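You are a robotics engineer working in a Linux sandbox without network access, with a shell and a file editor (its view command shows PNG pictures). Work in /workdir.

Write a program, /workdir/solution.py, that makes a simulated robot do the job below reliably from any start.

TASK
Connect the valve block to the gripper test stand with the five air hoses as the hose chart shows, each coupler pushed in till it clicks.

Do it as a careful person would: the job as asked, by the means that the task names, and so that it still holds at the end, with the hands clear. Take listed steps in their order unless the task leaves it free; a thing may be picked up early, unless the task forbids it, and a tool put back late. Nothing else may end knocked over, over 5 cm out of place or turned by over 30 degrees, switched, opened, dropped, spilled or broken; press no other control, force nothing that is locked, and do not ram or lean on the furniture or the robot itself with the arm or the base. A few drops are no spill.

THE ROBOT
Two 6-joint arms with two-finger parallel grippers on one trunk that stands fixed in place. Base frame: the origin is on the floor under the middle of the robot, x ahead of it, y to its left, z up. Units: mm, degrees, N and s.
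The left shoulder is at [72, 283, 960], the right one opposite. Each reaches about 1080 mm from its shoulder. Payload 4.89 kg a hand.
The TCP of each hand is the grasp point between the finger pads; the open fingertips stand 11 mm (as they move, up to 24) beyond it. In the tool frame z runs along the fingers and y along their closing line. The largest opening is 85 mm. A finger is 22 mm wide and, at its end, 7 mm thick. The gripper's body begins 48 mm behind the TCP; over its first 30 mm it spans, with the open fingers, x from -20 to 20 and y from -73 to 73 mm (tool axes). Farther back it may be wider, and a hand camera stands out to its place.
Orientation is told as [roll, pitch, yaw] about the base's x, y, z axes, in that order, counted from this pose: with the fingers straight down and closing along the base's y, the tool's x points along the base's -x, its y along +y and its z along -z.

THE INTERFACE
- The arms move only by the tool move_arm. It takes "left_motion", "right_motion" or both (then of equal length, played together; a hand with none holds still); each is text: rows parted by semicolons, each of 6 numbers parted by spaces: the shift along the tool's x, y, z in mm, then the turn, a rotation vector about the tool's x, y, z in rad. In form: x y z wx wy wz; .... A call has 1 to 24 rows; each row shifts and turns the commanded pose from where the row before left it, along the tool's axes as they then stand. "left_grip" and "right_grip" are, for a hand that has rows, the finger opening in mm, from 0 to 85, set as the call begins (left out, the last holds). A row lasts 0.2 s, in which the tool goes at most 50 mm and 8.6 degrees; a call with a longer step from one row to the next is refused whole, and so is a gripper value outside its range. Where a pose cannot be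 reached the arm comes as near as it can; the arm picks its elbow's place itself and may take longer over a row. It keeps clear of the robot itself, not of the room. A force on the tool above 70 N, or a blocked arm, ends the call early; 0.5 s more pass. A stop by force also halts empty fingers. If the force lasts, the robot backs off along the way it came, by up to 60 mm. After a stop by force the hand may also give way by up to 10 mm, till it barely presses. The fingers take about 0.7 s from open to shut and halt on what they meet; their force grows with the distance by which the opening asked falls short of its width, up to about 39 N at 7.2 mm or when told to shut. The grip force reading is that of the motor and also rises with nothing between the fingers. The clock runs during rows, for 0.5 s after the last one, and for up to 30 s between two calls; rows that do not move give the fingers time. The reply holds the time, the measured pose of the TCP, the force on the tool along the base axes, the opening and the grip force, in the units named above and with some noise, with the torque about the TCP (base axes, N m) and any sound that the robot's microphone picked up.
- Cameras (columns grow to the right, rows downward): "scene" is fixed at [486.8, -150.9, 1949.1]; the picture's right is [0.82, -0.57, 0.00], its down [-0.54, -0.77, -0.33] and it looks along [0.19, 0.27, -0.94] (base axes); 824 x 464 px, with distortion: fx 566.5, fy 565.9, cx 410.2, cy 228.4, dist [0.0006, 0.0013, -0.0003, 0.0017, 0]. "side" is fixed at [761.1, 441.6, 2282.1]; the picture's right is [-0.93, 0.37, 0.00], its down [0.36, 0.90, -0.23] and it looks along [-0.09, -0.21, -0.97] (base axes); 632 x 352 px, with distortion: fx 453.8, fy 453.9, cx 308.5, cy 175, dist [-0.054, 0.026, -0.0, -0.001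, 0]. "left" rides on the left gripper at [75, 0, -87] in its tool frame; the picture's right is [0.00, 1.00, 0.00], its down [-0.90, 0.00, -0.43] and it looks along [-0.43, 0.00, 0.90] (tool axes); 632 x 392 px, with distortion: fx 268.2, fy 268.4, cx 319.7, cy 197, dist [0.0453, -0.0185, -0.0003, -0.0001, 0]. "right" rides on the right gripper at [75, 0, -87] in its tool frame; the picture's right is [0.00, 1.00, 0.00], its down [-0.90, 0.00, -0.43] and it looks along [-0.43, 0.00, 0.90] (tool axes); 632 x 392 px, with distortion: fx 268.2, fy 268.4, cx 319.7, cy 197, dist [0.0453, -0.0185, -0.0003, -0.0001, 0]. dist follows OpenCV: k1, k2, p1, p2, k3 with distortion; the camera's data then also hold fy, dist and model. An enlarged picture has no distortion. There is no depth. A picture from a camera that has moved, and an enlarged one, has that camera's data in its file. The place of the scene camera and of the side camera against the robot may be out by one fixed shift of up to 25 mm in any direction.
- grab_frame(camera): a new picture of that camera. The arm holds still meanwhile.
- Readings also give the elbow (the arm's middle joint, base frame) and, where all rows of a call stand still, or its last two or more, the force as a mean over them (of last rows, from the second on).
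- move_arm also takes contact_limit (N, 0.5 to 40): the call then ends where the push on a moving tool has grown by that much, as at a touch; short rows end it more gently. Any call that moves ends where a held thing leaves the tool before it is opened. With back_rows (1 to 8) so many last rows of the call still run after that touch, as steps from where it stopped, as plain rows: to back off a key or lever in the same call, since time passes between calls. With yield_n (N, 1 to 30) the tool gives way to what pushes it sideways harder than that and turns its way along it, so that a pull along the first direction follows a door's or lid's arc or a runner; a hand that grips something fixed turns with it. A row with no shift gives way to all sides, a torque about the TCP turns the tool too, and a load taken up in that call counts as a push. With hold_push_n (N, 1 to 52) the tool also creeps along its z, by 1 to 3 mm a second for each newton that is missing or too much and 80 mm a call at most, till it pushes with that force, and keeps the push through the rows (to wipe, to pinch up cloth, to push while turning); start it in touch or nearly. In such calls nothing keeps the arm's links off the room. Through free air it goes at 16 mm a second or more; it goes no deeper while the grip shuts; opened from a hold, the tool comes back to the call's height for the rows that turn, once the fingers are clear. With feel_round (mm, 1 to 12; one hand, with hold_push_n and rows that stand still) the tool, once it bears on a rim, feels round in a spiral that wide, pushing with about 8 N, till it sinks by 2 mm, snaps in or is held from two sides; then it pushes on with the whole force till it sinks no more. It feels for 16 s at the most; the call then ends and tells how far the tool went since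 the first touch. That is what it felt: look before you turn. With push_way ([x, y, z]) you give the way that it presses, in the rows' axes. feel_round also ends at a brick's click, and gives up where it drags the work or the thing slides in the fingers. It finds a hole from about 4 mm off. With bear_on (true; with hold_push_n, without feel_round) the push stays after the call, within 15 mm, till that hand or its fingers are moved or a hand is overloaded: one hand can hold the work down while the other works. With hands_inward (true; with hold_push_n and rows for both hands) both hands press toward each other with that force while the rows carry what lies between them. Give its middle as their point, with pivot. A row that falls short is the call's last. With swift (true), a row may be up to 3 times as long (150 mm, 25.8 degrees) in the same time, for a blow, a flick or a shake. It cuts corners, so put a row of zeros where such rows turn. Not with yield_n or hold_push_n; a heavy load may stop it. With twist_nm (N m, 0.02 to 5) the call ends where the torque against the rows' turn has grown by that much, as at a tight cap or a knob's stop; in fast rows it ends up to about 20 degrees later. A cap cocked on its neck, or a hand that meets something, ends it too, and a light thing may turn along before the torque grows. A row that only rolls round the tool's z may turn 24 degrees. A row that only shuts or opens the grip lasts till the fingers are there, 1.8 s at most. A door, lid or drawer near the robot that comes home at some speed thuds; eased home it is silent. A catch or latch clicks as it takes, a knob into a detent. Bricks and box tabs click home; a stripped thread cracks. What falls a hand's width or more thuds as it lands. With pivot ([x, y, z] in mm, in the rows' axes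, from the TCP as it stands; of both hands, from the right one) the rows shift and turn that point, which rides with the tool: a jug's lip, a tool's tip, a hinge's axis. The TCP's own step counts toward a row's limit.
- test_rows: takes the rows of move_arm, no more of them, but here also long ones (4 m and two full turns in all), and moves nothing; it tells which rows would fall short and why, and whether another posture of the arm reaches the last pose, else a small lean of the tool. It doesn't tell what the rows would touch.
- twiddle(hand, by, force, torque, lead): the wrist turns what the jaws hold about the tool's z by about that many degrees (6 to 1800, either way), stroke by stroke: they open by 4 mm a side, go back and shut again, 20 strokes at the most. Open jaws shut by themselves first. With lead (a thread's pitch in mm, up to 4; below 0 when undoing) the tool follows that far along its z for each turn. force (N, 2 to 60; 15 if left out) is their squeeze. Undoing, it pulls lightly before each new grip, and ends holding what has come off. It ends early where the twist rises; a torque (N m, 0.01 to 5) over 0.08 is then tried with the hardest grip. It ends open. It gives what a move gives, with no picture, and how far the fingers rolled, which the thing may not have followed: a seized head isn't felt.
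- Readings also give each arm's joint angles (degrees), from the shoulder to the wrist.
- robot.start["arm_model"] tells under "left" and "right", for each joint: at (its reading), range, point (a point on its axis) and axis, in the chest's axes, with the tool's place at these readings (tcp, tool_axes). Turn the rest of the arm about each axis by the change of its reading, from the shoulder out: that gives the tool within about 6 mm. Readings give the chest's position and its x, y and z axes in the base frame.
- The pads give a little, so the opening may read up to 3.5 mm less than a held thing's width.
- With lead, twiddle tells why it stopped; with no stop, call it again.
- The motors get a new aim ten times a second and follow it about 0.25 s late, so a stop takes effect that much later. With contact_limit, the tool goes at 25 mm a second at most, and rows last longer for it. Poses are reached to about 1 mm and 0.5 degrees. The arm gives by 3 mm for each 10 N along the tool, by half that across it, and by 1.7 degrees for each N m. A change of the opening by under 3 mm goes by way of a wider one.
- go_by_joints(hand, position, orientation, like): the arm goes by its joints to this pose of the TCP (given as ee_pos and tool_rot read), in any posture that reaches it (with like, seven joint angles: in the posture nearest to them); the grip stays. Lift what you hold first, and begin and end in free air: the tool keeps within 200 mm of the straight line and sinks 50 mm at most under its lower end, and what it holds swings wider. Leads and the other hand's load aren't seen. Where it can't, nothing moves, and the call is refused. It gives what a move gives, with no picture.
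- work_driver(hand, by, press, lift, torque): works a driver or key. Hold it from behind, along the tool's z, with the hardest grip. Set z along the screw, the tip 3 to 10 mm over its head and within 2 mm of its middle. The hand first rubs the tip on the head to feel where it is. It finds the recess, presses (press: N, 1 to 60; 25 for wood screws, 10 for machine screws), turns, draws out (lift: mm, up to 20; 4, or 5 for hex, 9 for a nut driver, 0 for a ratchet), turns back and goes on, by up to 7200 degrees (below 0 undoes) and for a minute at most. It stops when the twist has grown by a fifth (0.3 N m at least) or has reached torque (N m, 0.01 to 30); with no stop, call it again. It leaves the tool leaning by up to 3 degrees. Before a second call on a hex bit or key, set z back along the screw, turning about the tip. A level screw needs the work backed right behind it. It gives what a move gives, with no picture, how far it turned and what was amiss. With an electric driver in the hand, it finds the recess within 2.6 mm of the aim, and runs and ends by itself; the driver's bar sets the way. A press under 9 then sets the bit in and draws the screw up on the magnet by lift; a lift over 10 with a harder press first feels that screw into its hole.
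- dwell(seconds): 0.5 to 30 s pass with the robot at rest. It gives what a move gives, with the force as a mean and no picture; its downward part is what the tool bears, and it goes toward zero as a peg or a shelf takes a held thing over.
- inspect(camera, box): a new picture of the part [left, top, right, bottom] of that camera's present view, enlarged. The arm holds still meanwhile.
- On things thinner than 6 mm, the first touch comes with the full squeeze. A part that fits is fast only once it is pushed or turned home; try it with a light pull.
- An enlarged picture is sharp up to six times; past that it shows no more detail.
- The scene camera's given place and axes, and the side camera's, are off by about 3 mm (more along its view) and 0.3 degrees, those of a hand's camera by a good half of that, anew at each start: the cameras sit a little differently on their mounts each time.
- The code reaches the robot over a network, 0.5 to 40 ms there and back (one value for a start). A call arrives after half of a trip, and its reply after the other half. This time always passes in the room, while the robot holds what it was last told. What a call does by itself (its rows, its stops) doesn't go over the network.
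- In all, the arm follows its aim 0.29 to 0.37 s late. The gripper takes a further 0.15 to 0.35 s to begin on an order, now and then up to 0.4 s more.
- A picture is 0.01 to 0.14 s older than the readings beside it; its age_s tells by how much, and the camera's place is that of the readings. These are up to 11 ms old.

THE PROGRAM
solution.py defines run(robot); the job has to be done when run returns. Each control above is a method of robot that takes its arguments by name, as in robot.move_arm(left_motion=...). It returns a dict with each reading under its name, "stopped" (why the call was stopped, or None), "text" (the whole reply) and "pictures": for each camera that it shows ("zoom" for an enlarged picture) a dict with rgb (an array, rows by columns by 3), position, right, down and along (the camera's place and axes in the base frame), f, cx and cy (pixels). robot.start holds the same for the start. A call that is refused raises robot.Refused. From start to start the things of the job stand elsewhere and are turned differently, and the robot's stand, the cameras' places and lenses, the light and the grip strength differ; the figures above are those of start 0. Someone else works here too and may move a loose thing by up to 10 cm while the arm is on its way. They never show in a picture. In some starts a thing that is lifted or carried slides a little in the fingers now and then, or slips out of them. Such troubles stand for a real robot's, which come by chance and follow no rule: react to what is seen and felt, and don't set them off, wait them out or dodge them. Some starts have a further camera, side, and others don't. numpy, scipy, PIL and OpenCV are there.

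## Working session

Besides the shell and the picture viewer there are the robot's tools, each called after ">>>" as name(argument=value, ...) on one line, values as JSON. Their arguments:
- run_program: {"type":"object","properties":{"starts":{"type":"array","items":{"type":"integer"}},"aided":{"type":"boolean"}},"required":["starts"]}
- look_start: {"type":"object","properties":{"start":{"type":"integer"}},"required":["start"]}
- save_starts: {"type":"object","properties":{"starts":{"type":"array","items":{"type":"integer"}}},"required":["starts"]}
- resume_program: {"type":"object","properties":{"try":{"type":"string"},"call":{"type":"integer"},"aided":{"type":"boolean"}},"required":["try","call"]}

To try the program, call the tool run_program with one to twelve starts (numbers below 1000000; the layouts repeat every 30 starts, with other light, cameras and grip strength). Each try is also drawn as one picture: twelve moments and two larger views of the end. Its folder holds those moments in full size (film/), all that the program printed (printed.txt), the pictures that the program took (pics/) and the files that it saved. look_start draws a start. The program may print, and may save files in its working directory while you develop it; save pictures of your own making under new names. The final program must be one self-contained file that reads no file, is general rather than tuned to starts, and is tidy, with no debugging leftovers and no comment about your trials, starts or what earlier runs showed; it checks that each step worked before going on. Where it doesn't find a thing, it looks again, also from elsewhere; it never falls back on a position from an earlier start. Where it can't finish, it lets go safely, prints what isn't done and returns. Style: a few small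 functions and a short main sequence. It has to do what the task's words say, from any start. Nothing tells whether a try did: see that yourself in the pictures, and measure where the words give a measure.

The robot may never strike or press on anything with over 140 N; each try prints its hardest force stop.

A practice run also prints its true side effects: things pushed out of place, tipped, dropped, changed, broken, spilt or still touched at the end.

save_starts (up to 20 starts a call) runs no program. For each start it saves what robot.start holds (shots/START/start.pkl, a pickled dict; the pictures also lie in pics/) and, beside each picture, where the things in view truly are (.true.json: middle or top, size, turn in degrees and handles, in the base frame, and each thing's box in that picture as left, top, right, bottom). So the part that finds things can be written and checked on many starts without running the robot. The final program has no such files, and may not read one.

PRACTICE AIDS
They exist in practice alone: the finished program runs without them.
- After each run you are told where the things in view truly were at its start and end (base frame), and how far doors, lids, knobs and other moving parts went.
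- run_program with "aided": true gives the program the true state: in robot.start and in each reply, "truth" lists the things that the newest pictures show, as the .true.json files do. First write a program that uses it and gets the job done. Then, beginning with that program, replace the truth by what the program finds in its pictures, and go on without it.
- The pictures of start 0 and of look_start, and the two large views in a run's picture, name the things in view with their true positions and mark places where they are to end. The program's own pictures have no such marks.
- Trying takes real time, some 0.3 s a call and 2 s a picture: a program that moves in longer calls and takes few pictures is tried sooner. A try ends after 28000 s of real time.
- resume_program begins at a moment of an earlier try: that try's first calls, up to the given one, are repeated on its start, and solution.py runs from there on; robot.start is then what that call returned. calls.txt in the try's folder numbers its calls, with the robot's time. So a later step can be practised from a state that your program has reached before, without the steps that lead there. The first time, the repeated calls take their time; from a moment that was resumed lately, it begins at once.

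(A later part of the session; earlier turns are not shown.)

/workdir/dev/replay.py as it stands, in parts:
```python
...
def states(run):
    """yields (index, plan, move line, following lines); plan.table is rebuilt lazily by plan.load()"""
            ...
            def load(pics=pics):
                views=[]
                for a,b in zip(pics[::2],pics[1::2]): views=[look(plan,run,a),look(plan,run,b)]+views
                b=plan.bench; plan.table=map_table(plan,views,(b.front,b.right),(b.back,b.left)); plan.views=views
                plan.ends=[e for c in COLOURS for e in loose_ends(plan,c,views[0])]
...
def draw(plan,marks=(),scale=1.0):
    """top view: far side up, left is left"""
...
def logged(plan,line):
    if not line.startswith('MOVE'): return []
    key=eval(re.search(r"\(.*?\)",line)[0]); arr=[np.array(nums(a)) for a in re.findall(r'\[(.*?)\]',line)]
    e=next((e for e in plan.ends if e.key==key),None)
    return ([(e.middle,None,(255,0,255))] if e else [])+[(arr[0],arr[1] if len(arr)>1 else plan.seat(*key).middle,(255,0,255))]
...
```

```bash
cd /workdir; python dev/sm.py 033; grep -v "^  \[" runs/033_start434/log.txt | grep -E "^(MOVE|TROUBLE|IDLE|   clings)" | cut -c1-170 | head -120
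```

```text
033_start432  B0s K0P1P G1s R0P1P B1P0P Y0s1h1P'0P G0r0P1P | {} | seated 10 0.78 OK
033_start433  B1s K0P1P B0s R0P1P B1r1P0Po Y0s'1s0P1P G1s0P1P | {} | seated 10 0.79 OK
033_start434  B1s K0P1r1Po B0s R1r1r B1P0Po R0h!0h'1r!0P1r1r!___1h'*!1h'*!1h*!1s*1r1r1r(slip)1r1P!1r!___1h*!1h'*!1h*!1h*!1s*!1r*!1h*!1h*!___1r! Y0s R1r!___1h'*!1h'*!1h*!1h*!1s*!1r*!1h*!1h*!___1r! | {'it does not lie as expected': 1, 'the fingers shut to 16.3 mm': 1, 'the fingers shut to 15.9 mm': 1, 'the fingers met something': 23, 'the coupler did not get into its port': 1} | seated 0 0 Stopped, as too many moves went wrong.  Not plugged home: green at the valve block, green at the test stand, red at the test stand, yellow at the valve block, yellow at the test stand.
033_start435  K0P1P Y0h'0s'1s0P1P R1s0r0r0P1r1P B0s1P0P G1s0P1Po | {} | seated 10 0.79 OK
033_start436  R1s B0s K0P1P R0P1P B0r0P1P Y0s1h0rc0r0h1P0r0P G1s0P1P K0P1P | {} | seated 30 0.75 OK
033_start437  B0s K0P1P!1r1P R0r0P1h'1P B0r1P0P Y0s1P0P G1s0P1P | {'it does not lie as expected': 1} | seated 10 0.82 OK
033_start438  B0s1s K0P1P R0P1P B0Po1P Y0s1h0r1P0P G1s0P1Pf | {} | seated 10 0.82 OK
033_start439  B0s K0P1P R0P1P B1P0P Y0s1P0P G1s0P1Po | {} | seated 10 0.82 OK
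033_start440  B1s K1P0P B0s R0P1Po B1P0r0r(slip)!0h'0P Y0s1h1P0P G1h1h1s0Po1P K1P' B1P G0P1P' R1P' Y1P' | {'it slipped out of the fingers': 1} | seated 70 0.73 OK
033_start441  K0P1Po R0P1P B0r0r1P0Pf Y0s1h1P0P G1s0P1P B0P | {} | seated 20 0.78 OK
033_start442  B1s K1r0P1Po R0P1P B0rccc0h0P1P Y0s1h1P0P G1h1r!1h'1r!1h'1r'1r1r1h'0P1h'!1r'!1h1P R0P1P' | {'it does not lie as expected': 3, 'the fingers met something': 1} | seated 30 0.75 OK
033_start443  K0P1r'1P R0s B0P1h'1Po R0s0h0P1h'1P G1h' Y0s'1s0P1P G1s0P1P | {} | seated 10 0.81 OK
MOVE 0 ('blue', 1) left [804.5 -57.6 866.1] 16 behind 2.0 10 0 0 raised 0 to (array([ 762.8, -107. ,  866.1]), -33, 64.0) black red blue yellow green 
MOVE 1 ('black', 0) left [720.7  99.9 866.1] -30 behind 2.0 6 0 0 raised 0 to None black red blue yellow green 
MOVE 2 ('black', 1) left [699.4  17.5 866.1] -33 behind 2.0 0 0 0 raised 3.6 to (array([763.3, -46.4, 866.1]), -56, 64.0) black red blue yellow green 
MOVE 3 ('black', 1) left [766.4 -45.9 866.1] -47 behind 2.0 6 0 0 raised 0 to None black red blue yellow green 
MOVE 4 ('blue', 0) left [783.5   9.6 866.1] 10 behind 2.0 0 0 0 raised 0 to (array([615.1, 130. , 866.1]), 110, 64.0) red blue yellow green 
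MOVE 5 ('red', 1) left [771.9 147.  866.1] 27 behind 2.0 0 0 0 raised 3.6 to (array([702.6, 177.7, 866.1]), -22, 64.0) red blue yellow green 
MOVE 6 ('red', 1) left [719.5 180.1 866.1] 13 behind 2.0 0 0 0 raised 3.6 to (array([614.4, -46.1, 866.1]), -90, 64.0) red blue yellow green 
MOVE 7 ('blue', 1) left [ 765.4 -108.   866.1] -7 behind 2.0 6 0 0 raised 0 to None blue red yellow green 
MOVE 8 ('blue', 0) left [668.4  94.9 866.1] 69 behind 2.0 6 0 0 raised 0 to None blue red yellow green 
MOVE 9 ('red', 0) left [688.4 181.6 866.1] 22 behind 40.0 0 0 -180 raised 0 to (array([618.4, 181.6, 866.1]), 9, 8) red yellow green 
TROUBLE it does not lie as expected
MOVE 10 ('red', 0) right [669.9 174.9 866.1] 21 behind 60.0 0 0 180 raised 0 to (array([599.9, 174.9, 866.1]), 10, 8) red yellow green 
MOVE 11 ('red', 1) left [684.5  40.1 866.1] -45 behind 2.0 0 0 0 raised 3.6 to (array([585.1,  43.8, 866.1]), -110, 64.0) red yellow green 
TROUBLE the fingers shut to 16.3 mm
MOVE 12 ('red', 0) left [665.1 246.4 866.1] 48 behind 2.0 6 0 0 raised 0 to None red yellow green 
MOVE 13 ('red', 1) left [687.   39.4 866.1] -45 behind 2.0 0 0 0 raised 3.6 to (array([584.9,  43.9, 866.1]), -104, 64.0) red yellow green 
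MOVE 14 ('red', 1) left [684.3  45.5 866.1] -41 behind 2.0 0 0 0 raised 3.6 to (array([643.3, 253.6, 866.1]), -56, 64.0) red yellow green 
TROUBLE the fingers shut to 15.9 mm
IDLE
IDLE
IDLE
MOVE 18 ('red', 1) right [656.9  71.  866.1] -68 behind 40.0 0 0 0 raised 0 to (array([586.9,  71. , 866.1]), -28, 50) red yellow green crowding
TROUBLE the fingers met something
MOVE 19 ('red', 1) right [660.3  90.  866.1] -105 behind 60.0 0 0 0 raised 0 to (array([568.3, 167.1, 866.1]), -65, 50) red yellow green crowding
TROUBLE the fingers met something
MOVE 20 ('red', 1) left [665.  109.9 866.1] -106 behind 80.0 0 0 0 raised 0 to (array([553.9, 203.1, 866.1]), -66, 50) red yellow green crowding
TROUBLE the fingers met something
MOVE 21 ('red', 1) left [687.4  47.8 866.1] -36 behind 2.0 0 0 0 raised 0 to (array([628.5, 238.7, 866.1]), -61, 64.0) red yellow green crowding
MOVE 22 ('red', 1) left [687.2  50.  866.1] -34 behind 2.0 0 0 0 raised 3.6 to (array([554.2, 253.9, 866.1]), -82, 64.0) red yellow green 
MOVE 23 ('red', 1) left [688.2  50.2 866.1] -36 behind 2.0 0 0 0 raised 3.6 to (array([658.2, 253.5, 866.1]), -52, 64.0) red yellow green 
MOVE 24 ('red', 1) left [687.1  52.2 866.1] -36 behind 2.0 0 0 0 raised 3.6 to (array([599.1, 148.9, 866.1]), -80, 64.0) red yellow green 
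MOVE 25 ('red', 1) left [686.4  52.5 866.1] -33 behind 2.0 0 0 0 raised 3.6 to (array([598.7, 253.8, 866.1]), -69, 64.0) red yellow green 
MOVE 26 ('red', 1) left [682.   51.8 866.1] -35 behind 2.0 6 0 0 raised 0 to None red yellow green 
TROUBLE the coupler did not get into its port
MOVE 27 ('red', 1) left [663.3  56.3 866.1] -42 behind 2.0 0 0 0 raised 3.6 to (array([584.6,  88.9, 866.1]), -95, 64.0) red yellow green 
TROUBLE the fingers met something
IDLE
IDLE
IDLE
MOVE 31 ('red', 1) left [639.8  81.5 866.1] -84 behind 40.0 0 0 0 raised 0 to (array([544.8,  81.5, 866.1]), -44, 8) red yellow green crowding
TROUBLE the fingers met something
MOVE 32 ('red', 1) right [648.9 103.1 866.1] -117 behind 60.0 0 0 0 raised 0 to (array([559.7, 135.6, 866.1]), -77, 50) red yellow green crowding
TROUBLE the fingers met something
MOVE 33 ('red', 1) left [657.8 119.4 866.1] -119 behind 80.0 0 0 0 raised 0 to (array([565.8, 196.5, 866.1]), -79, 50) red yellow green crowding
TROUBLE the fingers met something
MOVE 34 ('red', 1) left [666.3 137.  866.1] -124 behind 100.0 0 0 0 raised 0 to (array([593.8, 262.5, 866.1]), -84, 50) red yellow green crowding
TROUBLE the fingers met something
MOVE 35 ('red', 1) left [662.   53.  866.1] -48 behind 2.0 0 0 0 raised 0 to (array([584.6,  88.9, 866.1]), -95, 64.0) red yellow green crowding
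TROUBLE the fingers met something
MOVE 36 ('red', 1) left [662.9  53.1 866.1] -46 behind 2.0 0 0 0 raised 3.6 to (array([584.6,  88.9, 866.1]), -95, 64.0) red yellow green crowding
TROUBLE the fingers met something
MOVE 37 ('red', 1) left [679.4  33.7 866.1] -48 behind -24 0 0 0 raised 0 to (array([583.7,  76.9, 866.1]), -95, 64.0) red yellow green crowding
TROUBLE the fingers met something
MOVE 38 ('red', 1) left [691.   22.1 866.1] -47 behind -40 0 0 0 raised 0 to (array([583.7,  76.9, 866.1]), -95, 64.0) red yellow green crowding
TROUBLE the fingers met something
IDLE
IDLE
IDLE
MOVE 42 ('red', 1) left [662.7  53.6 866.1] -47 behind 2.0 0 0 0 raised 3.6 to (array([584.6,  88.9, 866.1]), -95, 64.0) red yellow green 
TROUBLE the fingers met something
MOVE 43 ('yellow', 0) left [ 691.1 -200.5  866.1] -26 behind 2.0 10 0 0 raised 0 to (array([584.4,  39.9, 866.1]), 90, 64.0) red yellow green 
MOVE 44 ('red', 1) left [662.1  53.4 866.1] -47 behind 2.0 0 0 0 raised 3.6 to (array([554.8, 103.9, 866.1]), -99, 64.0) red yellow green 
TROUBLE the fingers met something
IDLE
IDLE
IDLE
MOVE 48 ('red', 1) right [639.2  83.5 866.1] -85 behind 40.0 0 0 0 raised 0 to (array([550. , 115.9, 866.1]), -45, 8) red yellow green crowding
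TROUBLE the fingers met something
MOVE 49 ('red', 1) right [648.5 100.  866.1] -118 behind 60.0 0 0 0 raised 0 to (array([559.3, 132.5, 866.1]), -78, 50) red yellow green crowding
TROUBLE the fingers met something
MOVE 50 ('red', 1) left [658.7 117.1 866.1] -119 behind 80.0 0 0 0 raised 0 to (array([566.8, 194.2, 866.1]), -79, 50) red yellow green crowding
TROUBLE the fingers met something
MOVE 51 ('red', 1) left [668.  133.4 866.1] -117 behind 100.0 0 0 0 raised 0 to (array([595.5, 258.9, 866.1]), -77, 50) red yellow green crowding
TROUBLE the fingers met something
MOVE 52 ('red', 1) left [662.4  48.8 866.1] -49 behind 2.0 0 0 0 raised 0 to (array([554.8, 103.9, 866.1]), -99, 64.0) red yellow green crowding
TROUBLE the fingers met something
MOVE 53 ('red', 1) left [663.4  48.9 866.1] -48 behind 2.0 0 0 0 raised 3.6 to (array([554.8, 103.9, 866.1]), -99, 64.0) red yellow green crowding
TROUBLE the fingers met something
MOVE 54 ('red', 1) left [680.1  29.5 866.1] -49 behind -24 0 0 0 raised 0 to (array([552.4,  77.1, 866.1]), -102, 64.0) red yellow green crowding
TROUBLE the fingers met something
MOVE 55 ('red', 1) left [690.3  18.  866.1] -49 behind -40 0 0 0 raised 0 to (array([552.9,  92. , 866.1]), -99, 64.0) red yellow green crowding
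TROUBLE the fingers met something
IDLE
IDLE
IDLE
MOVE 59 ('red', 1) left [663.4  48.9 866.1] -48 behind 2.0 0 0 0 raised 3.6 to (array([554.8,  88.9, 866.1]), -102, 64.0) red yellow green 
TROUBLE the fingers met something
```

View /workdir/runs/033_start434/film.png

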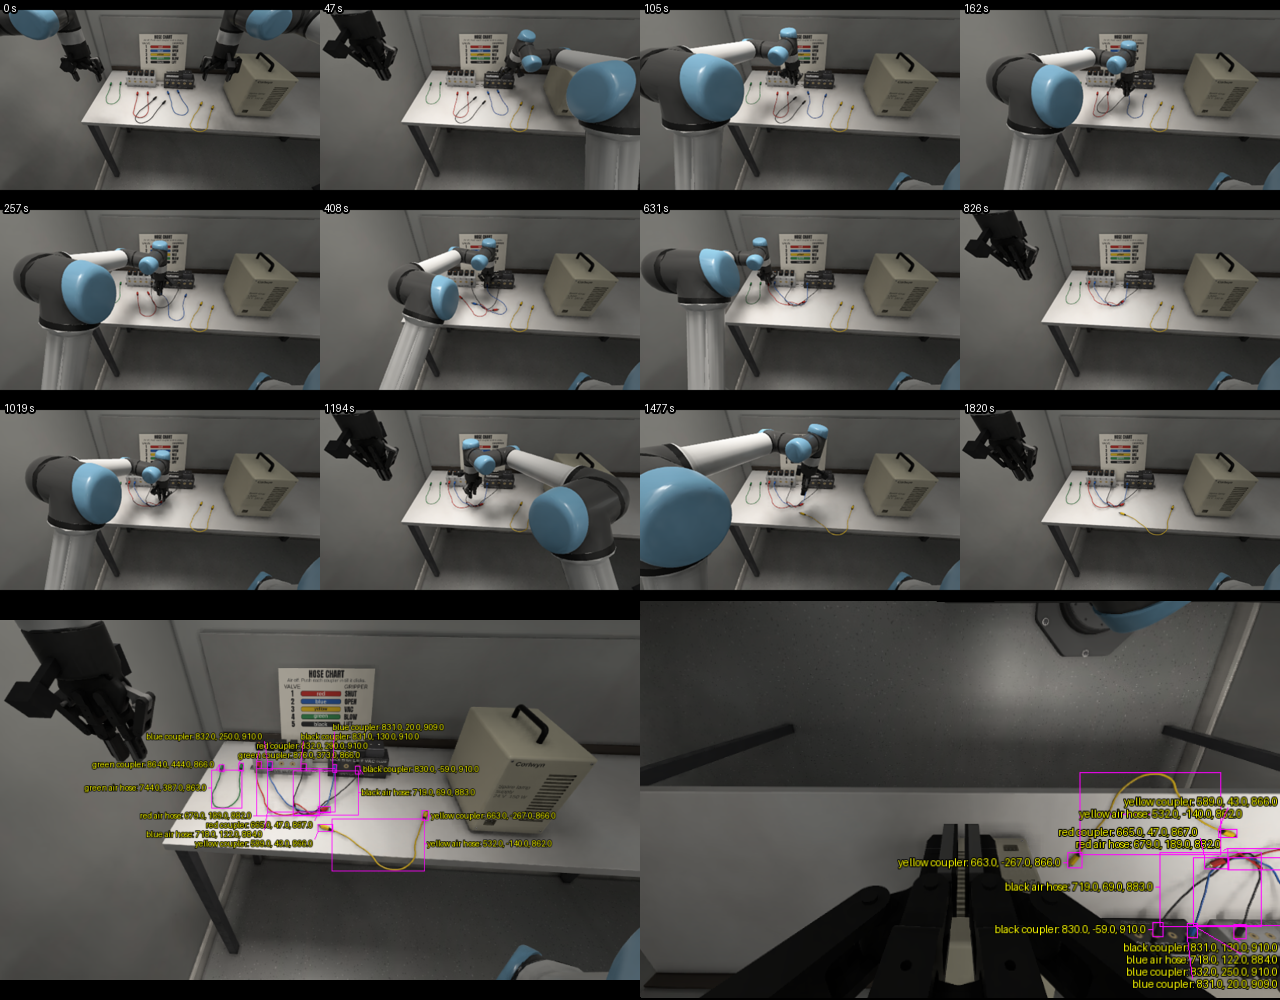

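```bash
cd /workdir; python dev/replay.py 4 1600 033_start434:1,2,3,4,5,6,7,8,9,11,12,13,14,21,22,27
```

```text
['34:1', '34:2', '34:3', '34:4', '34:5', '34:6', '34:7', '34:8', '34:9', '34:11', '34:12', '34:13', '34:14', '34:21', '34:22', '34:27']
```

View /workdir/v/x.png

```text
read_image /workdir/v/x.png failed: ret.returncode=1, ret.stderr=b'convert: the picture is 6400x3448 pixels; each side may be at most 4096\n'
```

```bash
cd /workdir; cat dev/pk.py; cat > dev/rep2.py <<'E'
# rep2.py cols ylo yhi run:k,k   cropped table maps
import sys; sys.path.insert(0,'dev')
from replay import *
cols,ylo,yhi=map(int,sys.argv[1:4]); ims=[]
for spec in sys.argv[4:]:
    run,ks=spec.split(':')
    for k,plan,line,rest in states(run):
        if str(k) in ks.split(','):
            plan.load(); im=draw(plan,logged(plan,line),1.0); t=plan.table; H,W=t.seen.shape
            a,b=int(W-1-(yhi-t.origin[1])),int(W-1-(ylo-t.origin[1])); im=np.ascontiguousarray(im[110:,max(a,0):b]); im=cv2.resize(im,(1600//cols,int(im.shape[0]*1600//cols/im.shape[1])),interpolation=cv2.INTER_CUBIC)
            cv2.putText(im,f'{run[-3:]}:{k}',(4,im.shape[0]-6),0,.5,(0,0,0),1,cv2.LINE_AA); ims.append(im)
h=min(i.shape[0] for i in ims); ims=[i[:h] for i in ims]; ims+=[ims[0]*0]*(-len(ims)%cols)
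cv2.imwrite('v/x.png',np.vstack([np.hstack(ims[i:i+cols]) for i in range(0,len(ims),cols)])[...,::-1])
E
python dev/rep2.py 4 -170 350 033_start434:1,2,3,4,5,6,7,8,9,11,12,13,14,21,22,27
```

```text
import pickle,cv2,numpy as np,sys,glob
def load(run,n=None):
    d=pickle.load(open(run if n is None else f'/workdir/runs/{run}/p{n:03d}.pk','rb')); d['rgb']=cv2.imdecode(np.frombuffer(d['png'],np.uint8),1)[...,::-1].copy(); return d
def sheet(ims,cols,w=None,names=None,out='/workdir/v/x.png'):
    o=[]
    w=w or ims[0].shape[1]; h=max(int(i.shape[0]*w/i.shape[1]) for i in ims)
    for k,im in enumerate(ims):
        im=np.clip(im,0,255).astype(np.uint8); im=cv2.resize(im,(w,int(im.shape[0]*w/im.shape[1])),interpolation=cv2.INTER_AREA)
        t=np.zeros((h,w,3),np.uint8); t[:im.shape[0]]=im[...,::-1]
        if names: cv2.putText(t,str(names[k]),(4,14),0,.5,(255,0,255))
        o.append(t)
    while len(o)%cols: o.append(o[0]*0)
    cv2.imwrite(out,np.vstack([np.hstack(o[i:i+cols]) for i in range(0,len(o),cols)]))
if __name__=='__main__':
    # pk.py cols width run:n,n,n ...
    ims,names=[],[]
    for a in sys.argv[3:]:
        run,ns=a.split(':')
        for n in ns.split(','): ims.append(load(run,int(n))['rgb']); names.append(run[-8:]+':'+n)
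    sheet(ims,int(sys.argv[1]),int(sys.argv[2]),names)
```

View /workdir/v/x.png

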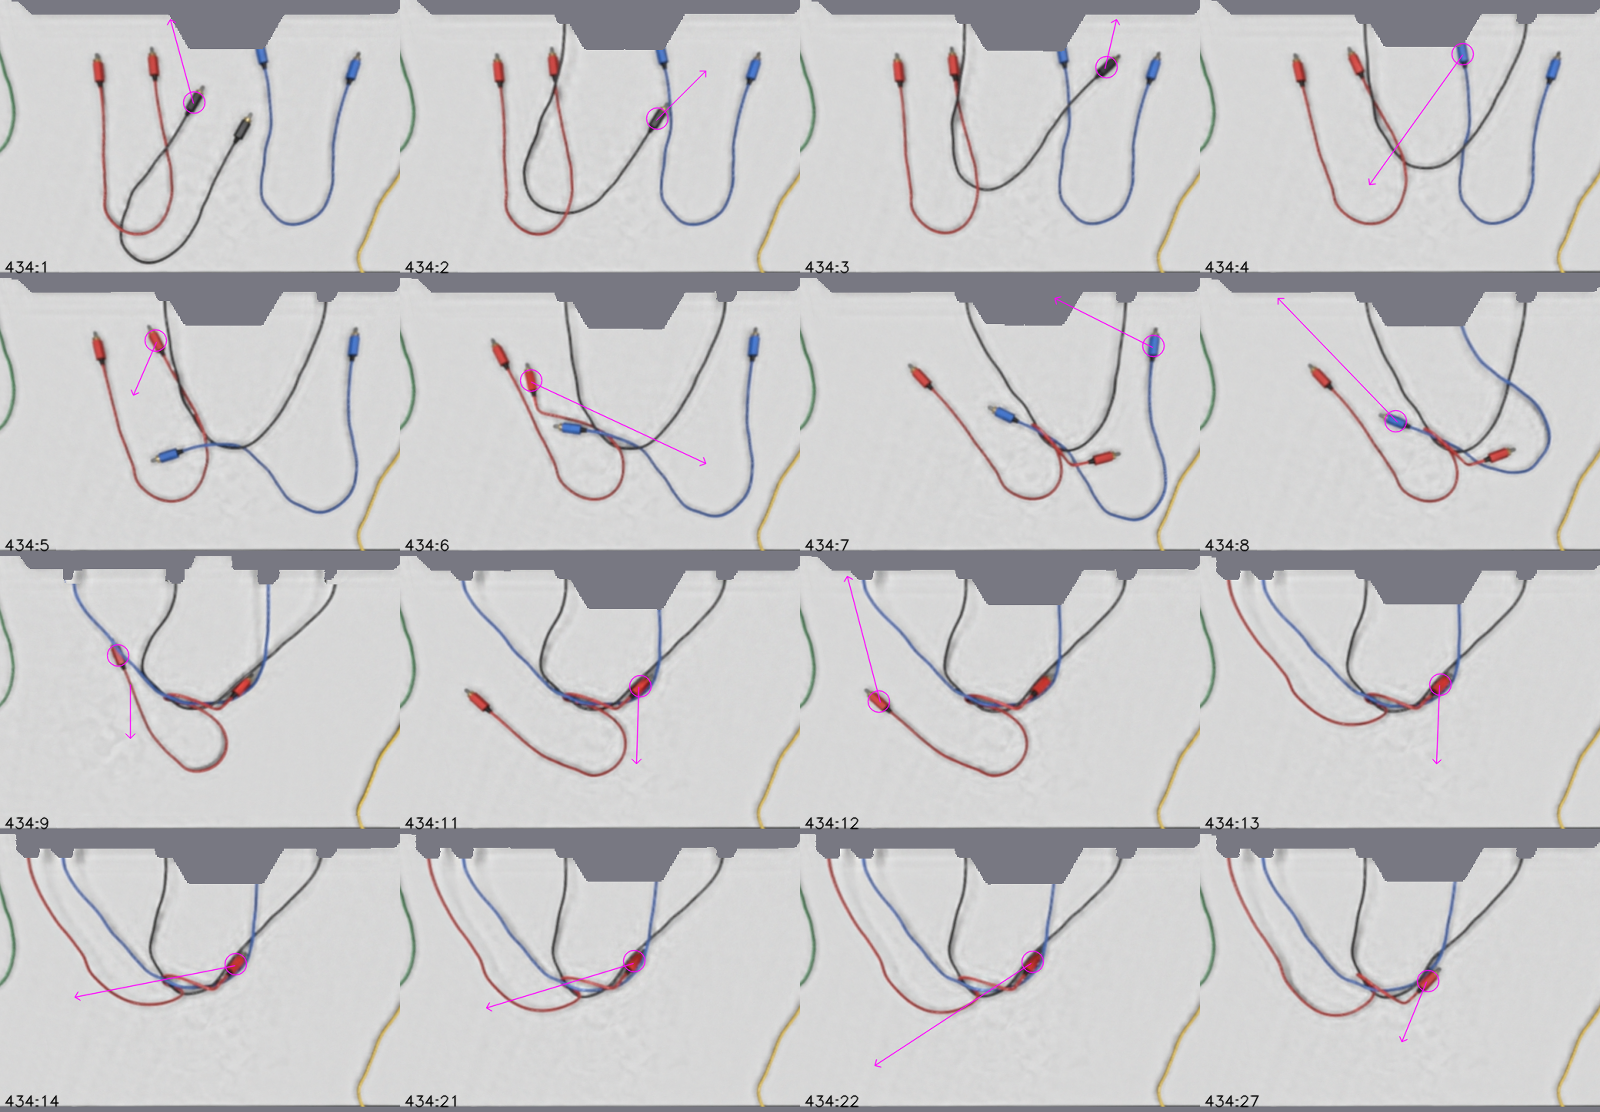

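```bash
cd /workdir; awk '/^MOVE 21 /,/^MOVE 23 /' runs/033_start434/log.txt | cut -c1-260; awk '/^MOVE 26 /,/^MOVE 28 /' runs/033_start434/log.txt | cut -c1-260 | head -50
```

```text
MOVE 21 ('red', 1) left [687.4  47.8 866.1] -36 behind 2.0 0 0 0 raised 0 to (array([628.5, 238.7, 866.1]), -61, 64.0) red yellow green crowding
  [373] t=864 l rows=8 {'left_grip': 20.0} [688.8, 45.5, 1003.9] [0.1, 0.1, -35.6] f [0.56, -0.46, -0.73] w 19.5 0.0 head pan, tilt: [3.7, 41.7]
  [374] picture 87 left None
   closer [689.3  46.4 866.1] -33 was [687.4  47.8 866.1] -36 room -8.0 was -8.0 gap 84.2
  [375] t=868 l rows=7  [690.7, 48.5, 902.5] [0.2, 0.0, -32.9] f [0.3, 0.8, 0.3] w 19.5 0.0 head pan, tilt: [3.7, 41.7]
  [376] t=869 l rows=2  [689.5, 46.4, 898.7] [0.2, 0.0, -32.9] f [-1.1, 0.1, 1.9] w 19.5 0.1 head pan, tilt: [3.7, 41.7]
  [377] t=872 l rows=12 {'contact_limit': 3} [687.7, 46.7, 884.3] [0.1, 0.0, -32.9] f [0.1, -0.3, 0.3] w 19.5 0.1 head pan, tilt: [3.7, 41.7] stopped in row 11 (left hand): the force on the tool changed by as much as was asked; the commanded pose now l
   down [-1.6  0.3  0.2  0.1 -0.   0.1]
  [378] t=877 l rows=1 {'left_grip': 0} [688.5, 46.8, 884.3] [0.1, 0.0, -32.9] f [-0.18, 0.05, 0.4] w 13.9 33.5 head pan, tilt: [3.7, 41.7]
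  [379] t=879 l rows=17 {'contact_limit': 6} [682.6, 51.0, 894.4] [0.2, -0.6, -32.8] f [3.5, -1.3, 0.7] w 13.9 34.0 head pan, tilt: [3.7, 41.7] stopped in row 5 (left hand): the force on the tool changed by as much as was asked; the commanded pose now li
  [380] t=880 l rows=5 {'contact_limit': 4} [683.9, 51.3, 889.6] [0.3, -1.0, -32.7] f [3.3, -1.7, 0.8] w 13.9 33.7 head pan, tilt: [3.7, 41.7] stopped in row 5 (left hand): the force on the tool changed by as much as was asked; the commanded pose now li
  [381] t=882 l rows=1 {'left_grip': np.float64(34.0)} [682.8, 51.2, 888.7] [0.3, -1.0, -32.7] f [1.21, -0.29, 0.28] w 34.0 0.1 head pan, tilt: [3.7, 41.7]
  [382] t=886 l rows=17 {'contact_limit': 4} [682.6, 50.3, 971.8] [0.3, -1.0, -32.7] f [0.2, -0.4, -0.3] w 34.0 0.0 head pan, tilt: [3.7, 41.7]
  [383] t=890 l rows=16 {'contact_limit': 4} [683.4, 49.2, 1051.2] [0.3, -1.0, -32.7] f [0.5, 0.1, 0.9] w 34.0 0.1 head pan, tilt: [3.7, 41.7]
  [384] t=893 l rows=16 {'contact_limit': 4} [684.1, 50.2, 1123.2] [0.3, -1.0, -32.7] f [0.4, -0.7, -0.2] w 34.0 0.2 head pan, tilt: [3.7, 41.7]
  [385] t=896 l rows=7 {'left_grip': 4} [658.2, 58.8, 1226.9] [-0.1, 5.1, 0.1] f [-0.57, -0.01, 0.51] w 4.1 0.1 head pan, tilt: [3.7, 41.7]
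  [386] picture 88 left [0, 0, 330, 290]
  [387] picture 89 left [302, 0, 632, 290]
ENDS red1:689,49,-34 yellow0:692,-200,-24 yellow1:663,-267,-26 green0:861,442,12 green1:873,371,12
MOVE 22 ('red', 1) left [687.2  50.  866.1] -34 behind 2.0 0 0 0 raised 3.6 to (array([554.2, 253.9, 866.1]), -82, 64.0) red yellow green 
  [388] t=901 l rows=7 {'left_grip': 20.0} [688.7, 49.7, 1008.0] [-0.2, 0.2, -33.9] f [0.85, -0.42, -0.46] w 19.8 0.1 head pan, tilt: [3.7, 41.7]
  [389] picture 90 left None
   closer [688.1  48.6 866.1] -33 was [687.2  50.  866.1] -34 room 7.0 was 7.0 gap 85.6
  [390] t=904 l rows=7  [686.2, 49.4, 905.2] [-0.2, 0.2, -32.9] f [0.6, 0.4, -1.2] w 20.2 0.0 head pan, tilt: [3.7, 41.7]
  [391] t=905 l rows=2  [688.4, 48.5, 902.4] [-0.2, 0.2, -32.9] f [-0.2, 0.4, -0.5] w 20.2 0.0 head pan, tilt: [3.7, 41.7]
  [392] t=908 l rows=14 {'contact_limit': 3} [688.5, 49.3, 884.2] [-0.2, 0.2, -32.9] f [-0.1, 0.6, 0.3] w 20.2 0.2 head pan, tilt: [3.7, 41.7] stopped in row 13 (left hand): the force on the tool changed by as much as was asked; the commanded pose now l
   down [ 0.4  0.7 -3.5  0.1 -0.2 -0.2]
  [393] t=909 l rows=2  [687.9, 48.0, 887.1] [-0.2, 0.2, -32.9] f [0.1, 0.2, 0.5] w 20.2 0.3 head pan, tilt: [3.7, 41.7]
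  [394] t=910 l rows=2  [688.8, 48.2, 887.3] [-0.2, 0.2, -32.9] f [0.4, 0.3, -0.5] w 20.2 0.2 head pan, tilt: [3.7, 41.7]
  [395] t=912 l rows=2  [687.7, 49.1, 886.2] [-0.2, 0.2, -32.9] f [0.6, 0.1, 0.9] w 20.2 0.5 head pan, tilt: [3.7, 41.7]
  [396] t=912 l rows=2  [688.8, 49.2, 887.1] [-0.2, 0.2, -32.9] f [-0.8, 0.9, -0.3] w 20.2 0.5 head pan, tilt: [3.7, 41.7]
   raised [ 0.7  0.6 -0.6  0.1 -0.2 -0.2]
  [397] t=918 l rows=1 {'left_grip': 9.5} [688.7, 49.2, 886.9] [-0.2, 0.2, -32.9] f [-0.24, 0.25, -0.15] w 14.9 16.5 head pan, tilt: [3.7, 41.7]
  [398] t=920 l rows=19 {'contact_limit': 6} [683.6, 52.9, 898.0] [-0.1, -0.3, -32.9] f [2.5, -0.8, 0.1] w 14.9 17.3 head pan, tilt: [3.7, 41.7] stopped in row 5 (left hand): the force on the tool changed by as much as was asked; the commanded pose now li
  [399] t=921 l rows=5 {'contact_limit': 4} [683.9, 52.8, 894.9] [0.1, -0.5, -33.0] f [3.6, -0.8, 0.3] w 14.9 16.7 head pan, tilt: [3.7, 41.7] stopped in row 4 (left hand): the force on the tool changed by as much as was asked; the commanded pose now li
  [400] t=923 l rows=1 {'left_grip': np.float64(34.0)} [684.6, 53.0, 895.5] [0.1, -0.6, -33.0] f [0.56, -0.17, 0.06] w 33.5 0.0 head pan, tilt: [3.7, 41.7]
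  [401] t=927 l rows=16 {'contact_limit': 4} [681.6, 53.0, 971.4] [0.2, 0.1, -33.0] f [-0.5, 0.3, -0.1] w 33.8 0.0 head pan, tilt: [3.7, 41.7]
  [402] t=931 l rows=16 {'contact_limit': 4} [682.3, 53.9, 1049.1] [0.2, 0.1, -33.0] f [-0.5, 0.9, -1.3] w 33.8 0.1 head pan, tilt: [3.7, 41.7]
  [403] t=935 l rows=16 {'contact_limit': 4} [681.8, 52.7, 1124.7] [0.2, 0.1, -33.0] f [-2.1, 0.1, -0.3] w 33.8 0.1 head pan, tilt: [3.7, 41.7]
  [404] t=937 l rows=7 {'left_grip': 4} [660.6, 60.0, 1226.7] [0.3, 5.3, -0.1] f [-0.43, 0.25, 0.67] w 3.8 0.0 head pan, tilt: [3.7, 41.7]
  [405] picture 91 left [0, 0, 330, 290]
  [406] picture 92 left [302, 0, 632, 290]
ENDS red1:690,49,-36 yellow0:692,-200,-24 yellow1:662,-266,-25 green0:861,442,12 green1:874,371,10
MOVE 23 ('red', 1) left [688.2  50.2 866.1] -36 behind 2.0 0 0 0 raised 3.6 to (array([658.2, 253.5, 866.1]), -52, 64.0) red yellow green 
MOVE 26 ('red', 1) left [682.   51.8 866.1] -35 behind 2.0 6 0 0 raised 0 to None red yellow green 
  [459] t=1056 l rows=8 {'left_grip': 20.0} [676.4, 53.1, 1003.3] [-0.3, -5.8, -35.0] f [0.57, -0.16, -0.43] w 20.3 0.1 head pan, tilt: [3.7, 41.7]
  [460] picture 102 left None
   closer [684.3  50.  866.1] -34 was [682.   51.8 866.1] -35 room 13.0 was 13.0 gap 92.4
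  [461] t=1059 l rows=7  [683.3, 49.9, 903.5] [-0.3, -5.8, -34.0] f [0.5, 0.3, 0.4] w 20.3 0.1 head pan, tilt: [3.7, 41.7]
  [462] t=1060 l rows=2  [683.6, 50.7, 900.6] [-0.3, -5.8, -34.0] f [-0.3, -0.6, 0.2] w 20.3 0.1 head pan, tilt: [3.7, 41.7]
  [463] t=1063 l rows=12 {'contact_limit': 3} [683.9, 52.7, 885.1] [-0.3, -5.8, -34.0] f [-0.2, -1.1, 0.5] w 20.3 0.1 head pan, tilt: [3.7, 41.7] stopped in row 12 (left hand): the force on the tool changed by as much as was asked; the commanded pose now l
   down [ 1.3  1.6  0.  -0.  -0.2 -0.3]
  [464] t=1064 l rows=1 {'left_grip': 0} [683.7, 52.6, 885.3] [-0.3, -5.8, -34.0] f [-0.46, -0.37, 0.7] w 13.3 33.0 head pan, tilt: [3.7, 41.7]
  [465] t=1066 l rows=15 {'contact_limit': 8} [672.5, 56.9, 900.9] [-0.3, -6.5, -34.1] f [3.2, -3.5, 0.1] w 13.3 33.5 head pan, tilt: [3.7, 41.7] stopped in row 7 (left hand): the force on the tool changed by as much as was asked; the commanded pose now li
  [466] t=1069 l rows=14 {'contact_limit': 6} [670.6, 58.9, 940.1] [-0.3, -6.7, -34.3] f [6.2, -5.4, -1.0] w 13.3 33.8 head pan, tilt: [3.7, 41.7] stopped in row 10 (left hand): the force on the tool changed by as much as was asked; the commanded pose now l
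  [467] t=1072 l rows=12 {'contact_limit': 4} [668.9, 61.3, 910.1] [-0.1, -5.8, -34.1] f [-0.8, 1.3, -1.1] w 12.9 33.5 head pan, tilt: [3.7, 41.7]
  [468] t=1074 l rows=11 {'contact_limit': 4} [668.0, 62.7, 886.0] [-0.1, -5.7, -34.0] f [1.3, 0.6, 1.6] w 12.9 34.1 head pan, tilt: [3.7, 41.7]
TROUBLE the coupler did not get into its port
  [469] t=1076 l rows=1 {'left_grip': np.float64(34.0)} [668.0, 62.7, 886.0] [-0.1, -5.7, -34.0] f [-0.01, 0.05, 0.31] w 34.6 0.1 head pan, tilt: [3.7, 41.7]
  [470] t=1080 l rows=17 {'contact_limit': 4} [667.3, 62.8, 968.6] [-0.1, -5.7, -34.0] f [-0.1, 0.1, -0.4] w 34.6 0.1 head pan, tilt: [3.7, 41.7]
  [471] t=1084 l rows=16 {'contact_limit': 4} [668.5, 62.4, 1049.1] [-0.1, -5.7, -34.0] f [-0.5, -0.3, 0.4] w 34.6 0.0 head pan, tilt: [3.7, 41.7]
  [472] t=1088 l rows=16 {'contact_limit': 4} [667.7, 62.2, 1123.2] [-0.1, -5.7, -34.0] f [-0.5, 0.3, 0.6] w 34.6 0.1 head pan, tilt: [3.7, 41.7]
  [473] t=1090 l rows=8 {'left_grip': 4} [660.8, 60.1, 1225.2] [-0.1, 4.9, 0.0] f [-0.51, 0.07, 0.6] w 4.5 0.1 head pan, tilt: [3.7, 41.7]
  [474] picture 103 left [0, 0, 330, 290]
  [475] picture 104 left [302, 0, 632, 290]
ENDS red1:665,55,-42 yellow0:692,-201,-26 yellow1:662,-266,-26 green0:862,442,11 green1:874,371,11
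MOVE 27 ('red', 1) left [663.3  56.3 866.1] -42 behind 2.0 0 0 0 raised 3.6 to (array([584.6,  88.9, 866.1]), -95, 64.0) red yellow green 
  [476] t=1096 l rows=8 {'left_grip': 20.0} [662.4, 55.6, 1008.8] [0.2, 0.1, -42.0] f [0.36, -0.18, -0.55] w 19.8 0.0 head pan, tilt: [3.7, 41.7]
  [477] picture 105 left None
   closer [663.6  54.7 866.1] -43 was [663.3  56.3 866.1] -42 room 7.0 was 7.0 gap 101.9
  [478] t=1099 l rows=7  [664.9, 55.7, 905.9] [0.2, 0.1, -43.0] f [0.2, -0.4, 0.1] w 19.8 0.1 head pan, tilt: [3.7, 41.7]
  [479] t=1100 l rows=2  [664.1, 54.5, 901.8] [0.2, 0.1, -43.0] f [0.2, 0.5, -0.8] w 19.8 0.0 head pan, tilt: [3.7, 41.7]
  [480] t=1103 l rows=14 {'contact_limit': 3} [663.1, 54.1, 891.9] [0.2, 0.1, -43.0] f [0.2, 0.0, -0.1] w 19.8 0.2 head pan, tilt: [3.7, 41.7] stopped in row 9 (left hand): the force on the tool changed by as much as was asked; the commanded pose now li
   down [-0.5 -0.6  4.2 -0.  -0.1  0.2]
TROUBLE the fingers met something
  [481] t=1107 l rows=17 {'contact_limit': 4} [663.1, 54.4, 974.1] [0.2, 0.1, -43.0] f [-0.8, -0.6, 1.3] w 19.8 0.1 head pan, tilt: [3.7, 41.7]
  [482] t=1111 l rows=16 {'contact_limit': 4} [662.7, 54.3, 1051.0] [0.2, 0.1, -43.0] f [-0.7, 0.6, -0.4] w 19.8 0.0 head pan, tilt: [3.7, 41.7]
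  [483] t=1114 l rows=16 {'contact_limit': 4} [662.6, 53.6, 1121.5] [0.2, 0.1, -43.0] f [-0.4, -0.5, 0.0] w 19.8 0.1 head pan, tilt: [3.7, 41.7]
  [484] t=1117 l rows=9 {'left_grip': 4} [661.1, 61.5, 1227.1] [-0.2, 5.0, 0.1] f [-0.26, -0.08, 0.28] w 3.1 0.0 head pan, tilt: [3.7, 41.7]
  [485] picture 106 left [0, 0, 330, 290]
  [486] picture 107 left [302, 0, 632, 290]
ENDS red1:662,49,-50 yellow0:692,-200,-24 yellow1:663,-267,-27 green0:862,442,12 green1:873,372,12
IDLE
  [487] t=1122 l rows=5 {'left_grip': 4} [709.2, 182.6, 1237.3] [-0.2, 5.1, 0.1] f [0.26, 0.55, -0.03] w 3.1 0.1 head pan, tilt: [3.7, 41.7]
  [488] picture 108 left [0, 0, 330, 290]
  [489] picture 109 left [302, 0, 632, 290]
ENDS red1:663,49,-49 yellow0:693,-200,-25 yellow1:663,-266,-28 green0:862,443,11 green1:874,372,10
IDLE
  [490] t=1129 l rows=10  [353.4, 319.3, 1275.5] [-0.3, -0.2, 0.0] f [0.5, 0.1, 0.0] w 3.1 0.0 head pan, tilt: [3.7, 41.7]
  [491] t=1132 r rows=15 {'right_grip': 4} [662.7, -34.9, 1212.2] [0.3, 4.7, -0.2] f [0.12, 0.6, 0.74] w 3.4 0.0 head pan, tilt: [3.7, 41.7]
  [492] picture 110 right [0, 0, 330, 290]
  [493] picture 111 right [302, 0, 632, 290]
ENDS red1:662,50,-51 yellow0:692,-200,-24 yellow1:662,-266,-25 green0:862,442,12 green1:866,371,15
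IDLE
```

```bash
cd /workdir; awk '/^MOVE 4 /,/^MOVE 9 /' runs/033_start434/log.txt | grep -E "contact_limit': [68]|MOVE|ENDS" | cut -c1-200; cat dev/all_sim.sh; wc -l dev/*.py
```

```text
MOVE 4 ('blue', 0) left [783.5   9.6 866.1] 10 behind 2.0 0 0 0 raised 0 to (array([615.1, 130. , 866.1]), 110, 64.0) red blue yellow green 
  [122] t=253 l rows=17 {'contact_limit': 6} [759.0, 8.6, 948.3] [-0.1, -0.1, 12.6] f [0.4, 0.6, -0.4] w 14.0 33.6 head pan, tilt: [3.7, 41.7]
  [123] t=257 l rows=17 {'contact_limit': 6} [694.5, 63.5, 948.2] [-0.4, 0.0, 55.8] f [0.1, 0.2, -1.2] w 14.0 34.0 head pan, tilt: [3.7, 41.7]
  [124] t=261 l rows=17 {'contact_limit': 6} [630.1, 117.5, 947.1] [-0.2, 0.1, 99.7] f [0.5, -0.3, -0.1] w 14.0 33.9 head pan, tilt: [3.7, 41.7]
  [125] t=265 l rows=17 {'contact_limit': 6} [615.0, 129.8, 890.9] [-0.3, 0.1, 109.7] f [0.2, 0.6, 0.3] w 14.0 33.7 head pan, tilt: [3.7, 41.7]
ENDS red0:762,222,14 red1:774,148,27 yellow0:693,-201,-26 yellow1:663,-266,-25 green0:862,442,12 green1:874,372,12 blue0:624,132,108 blue1:768,-108,-7
MOVE 5 ('red', 1) left [771.9 147.  866.1] 27 behind 2.0 0 0 0 raised 3.6 to (array([702.6, 177.7, 866.1]), -22, 64.0) red blue yellow green 
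  [142] t=304 l rows=15 {'contact_limit': 6} [756.3, 139.5, 946.8] [-0.1, -0.2, 25.8] f [-0.2, -1.2, 0.3] w 14.2 11.7 head pan, tilt: [3.7, 41.7]
  [143] t=308 l rows=15 {'contact_limit': 6} [705.9, 175.0, 951.5] [-0.1, -0.1, -18.3] f [-0.9, 0.9, -0.1] w 14.2 11.7 head pan, tilt: [3.7, 41.7]
  [144] t=311 l rows=14 {'contact_limit': 6} [702.8, 177.4, 895.9] [-0.1, -0.1, -21.6] f [0.2, -0.5, -0.2] w 14.2 12.1 head pan, tilt: [3.7, 41.7]
ENDS red0:755,220,28 red1:721,181,13 yellow0:692,-200,-24 yellow1:662,-266,-25 green0:861,442,11 green1:873,372,12 blue0:659,128,84 blue1:768,-108,-7
MOVE 6 ('red', 1) left [719.5 180.1 866.1] 13 behind 2.0 0 0 0 raised 3.6 to (array([614.4, -46.1, 866.1]), -90, 64.0) red blue yellow green 
  [159] t=347 l rows=20 {'contact_limit': 6} [697.2, 162.8, 951.1] [0.1, 0.0, 5.5] f [0.3, 0.4, -0.4] w 13.1 11.2 head pan, tilt: [3.7, 41.7]
  [160] t=351 l rows=20 {'contact_limit': 6} [660.2, 70.3, 951.2] [0.0, -0.1, -36.8] f [-0.3, -0.3, -0.2] w 13.1 11.4 head pan, tilt: [3.7, 41.7]
  [161] t=356 l rows=19 {'contact_limit': 6} [625.7, -19.4, 951.8] [0.3, 0.0, -77.3] f [0.4, 0.9, 0.1] w 13.1 11.3 head pan, tilt: [3.7, 41.7]
  [162] t=360 l rows=19 {'contact_limit': 6} [614.5, -46.8, 895.3] [0.3, 0.1, -90.1] f [-1.1, -0.2, -0.4] w 13.1 11.0 head pan, tilt: [3.7, 41.7]
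ENDS red0:726,193,44 red1:621,-43,-75 yellow0:692,-201,-24 yellow1:662,-266,-25 green0:862,442,12 green1:873,371,11 blue0:678,86,64 blue1:767,-108,-7
MOVE 7 ('blue', 1) left [ 765.4 -108.   866.1] -7 behind 2.0 6 0 0 raised 0 to None blue red yellow green 
  [177] t=396 l rows=15 {'contact_limit': 8} [746.9, -106.8, 944.6] [0.0, -6.1, -5.9] f [0.1, -0.8, 0.3] w 14.0 33.9 head pan, tilt: [3.7, 41.7]
  [178] t=400 l rows=15 {'contact_limit': 8} [754.3, -43.1, 949.6] [-0.1, -6.1, -3.1] f [-0.3, 0.7, 0.3] w 14.0 34.0 head pan, tilt: [3.7, 41.7]
  [179] t=404 l rows=15 {'contact_limit': 8} [762.4, 19.8, 949.5] [-0.2, -6.1, -0.2] f [-0.07, 0.15, -0.29] w 14.0 33.7 head pan, tilt: [3.7, 41.7]
ENDS red0:726,193,43 red1:625,-37,-70 yellow0:692,-200,-24 yellow1:662,-266,-25 green0:861,442,12 green1:874,371,11 blue0:669,97,69
MOVE 8 ('blue', 0) left [668.4  94.9 866.1] 69 behind 2.0 6 0 0 raised 0 to None blue red yellow green 
  [200] t=447 l rows=20 {'contact_limit': 8} [669.8, 89.9, 949.3] [-0.1, -6.1, 62.9] f [0.5, 0.0, -0.1] w 14.1 33.4 head pan, tilt: [3.7, 41.7]
  [201] t=452 l rows=20 {'contact_limit': 8} [718.6, 176.3, 949.1] [-0.1, -6.0, 28.8] f [-1.1, -0.9, 0.4] w 14.1 33.5 head pan, tilt: [3.7, 41.7]
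  [202] t=456 l rows=19 {'contact_limit': 8} [760.6, 250.4, 949.3] [-0.1, -5.9, 0.0] f [-0.22, -0.34, -0.44] w 14.1 33.7 head pan, tilt: [3.7, 41.7]
ENDS red0:725,198,24 red1:686,37,-45 yellow0:693,-201,-25 yellow1:663,-267,-26 green0:862,442,10 green1:874,372,11
MOVE 9 ('red', 0) left [688.4 181.6 866.1] 22 behind 40.0 0 0 -180 raised 0 to (array([618.4, 181.6, 866.1]), 9, 8) red yellow green 
cd /workdir; (python dev/t_sim.py $(seq 0 2 29) > /tmp/a.txt 2>&1 & python dev/t_sim.py $(seq 1 2 29) > /tmp/b.txt 2>&1; wait); sort -n /tmp/a.txt /tmp/b.txt | cut -c1-330
    45 dev/base0.py
    13 dev/cache_ends.py
    13 dev/crash.py
    21 dev/cross.py
    18 dev/diffchoose.py
    24 dev/geo.py
    18 dev/lay.py
    26 dev/log.py
    25 dev/m_cal.py
    23 dev/m_small.py
    23 dev/m_survey.py
    23 dev/mkresume.py
    11 dev/mont.py
     9 dev/ov.py
    20 dev/pk.py
    18 dev/rechoose.py
    13 dev/rep2.py
    50 dev/replay.py
    23 dev/sm.py
  1473 dev/sol.py
    20 dev/st_cross.py
    38 dev/st_depth.py
    25 dev/st_depth2.py
    17 dev/st_diff.py
    54 dev/st_fit.py
    18 dev/st_push.py
    11 dev/st_raised.py
    30 dev/st_raised2.py
    17 dev/st_rise.py
    11 dev/st_roles.py
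    20 dev/st_second.py
    18 dev/st_shift.py
    12 dev/st_signs.py
    19 dev/st_tilt0.py
    19 dev/st_tilt1.py
    14 dev/st_tilt2.py
    28 dev/st_under.py
     9 dev/st_under2.py
    22 dev/t_cal.py
    12 dev/t_chart.py
    14 dev/t_chart0.py
    26 dev/t_close.py
    18 dev/t_col.py
    13 dev/t_dbg.py
    43 dev/t_lab.py
    24 dev/t_lab2.py
    36 dev/t_lab3.py
    36 dev/t_map.py
    12 dev/t_ortho.py
    19 dev/t_plan.py
    19 dev/t_press.py
    25 dev/t_reach.py
     7 dev/t_rig.py
    15 dev/t_room.py
    25 dev/t_seat.py
    68 dev/t_sim.py
    16 dev/t_x.py
    20 dev/t_y.py
    10 dev/truth.py
  2749 total
```

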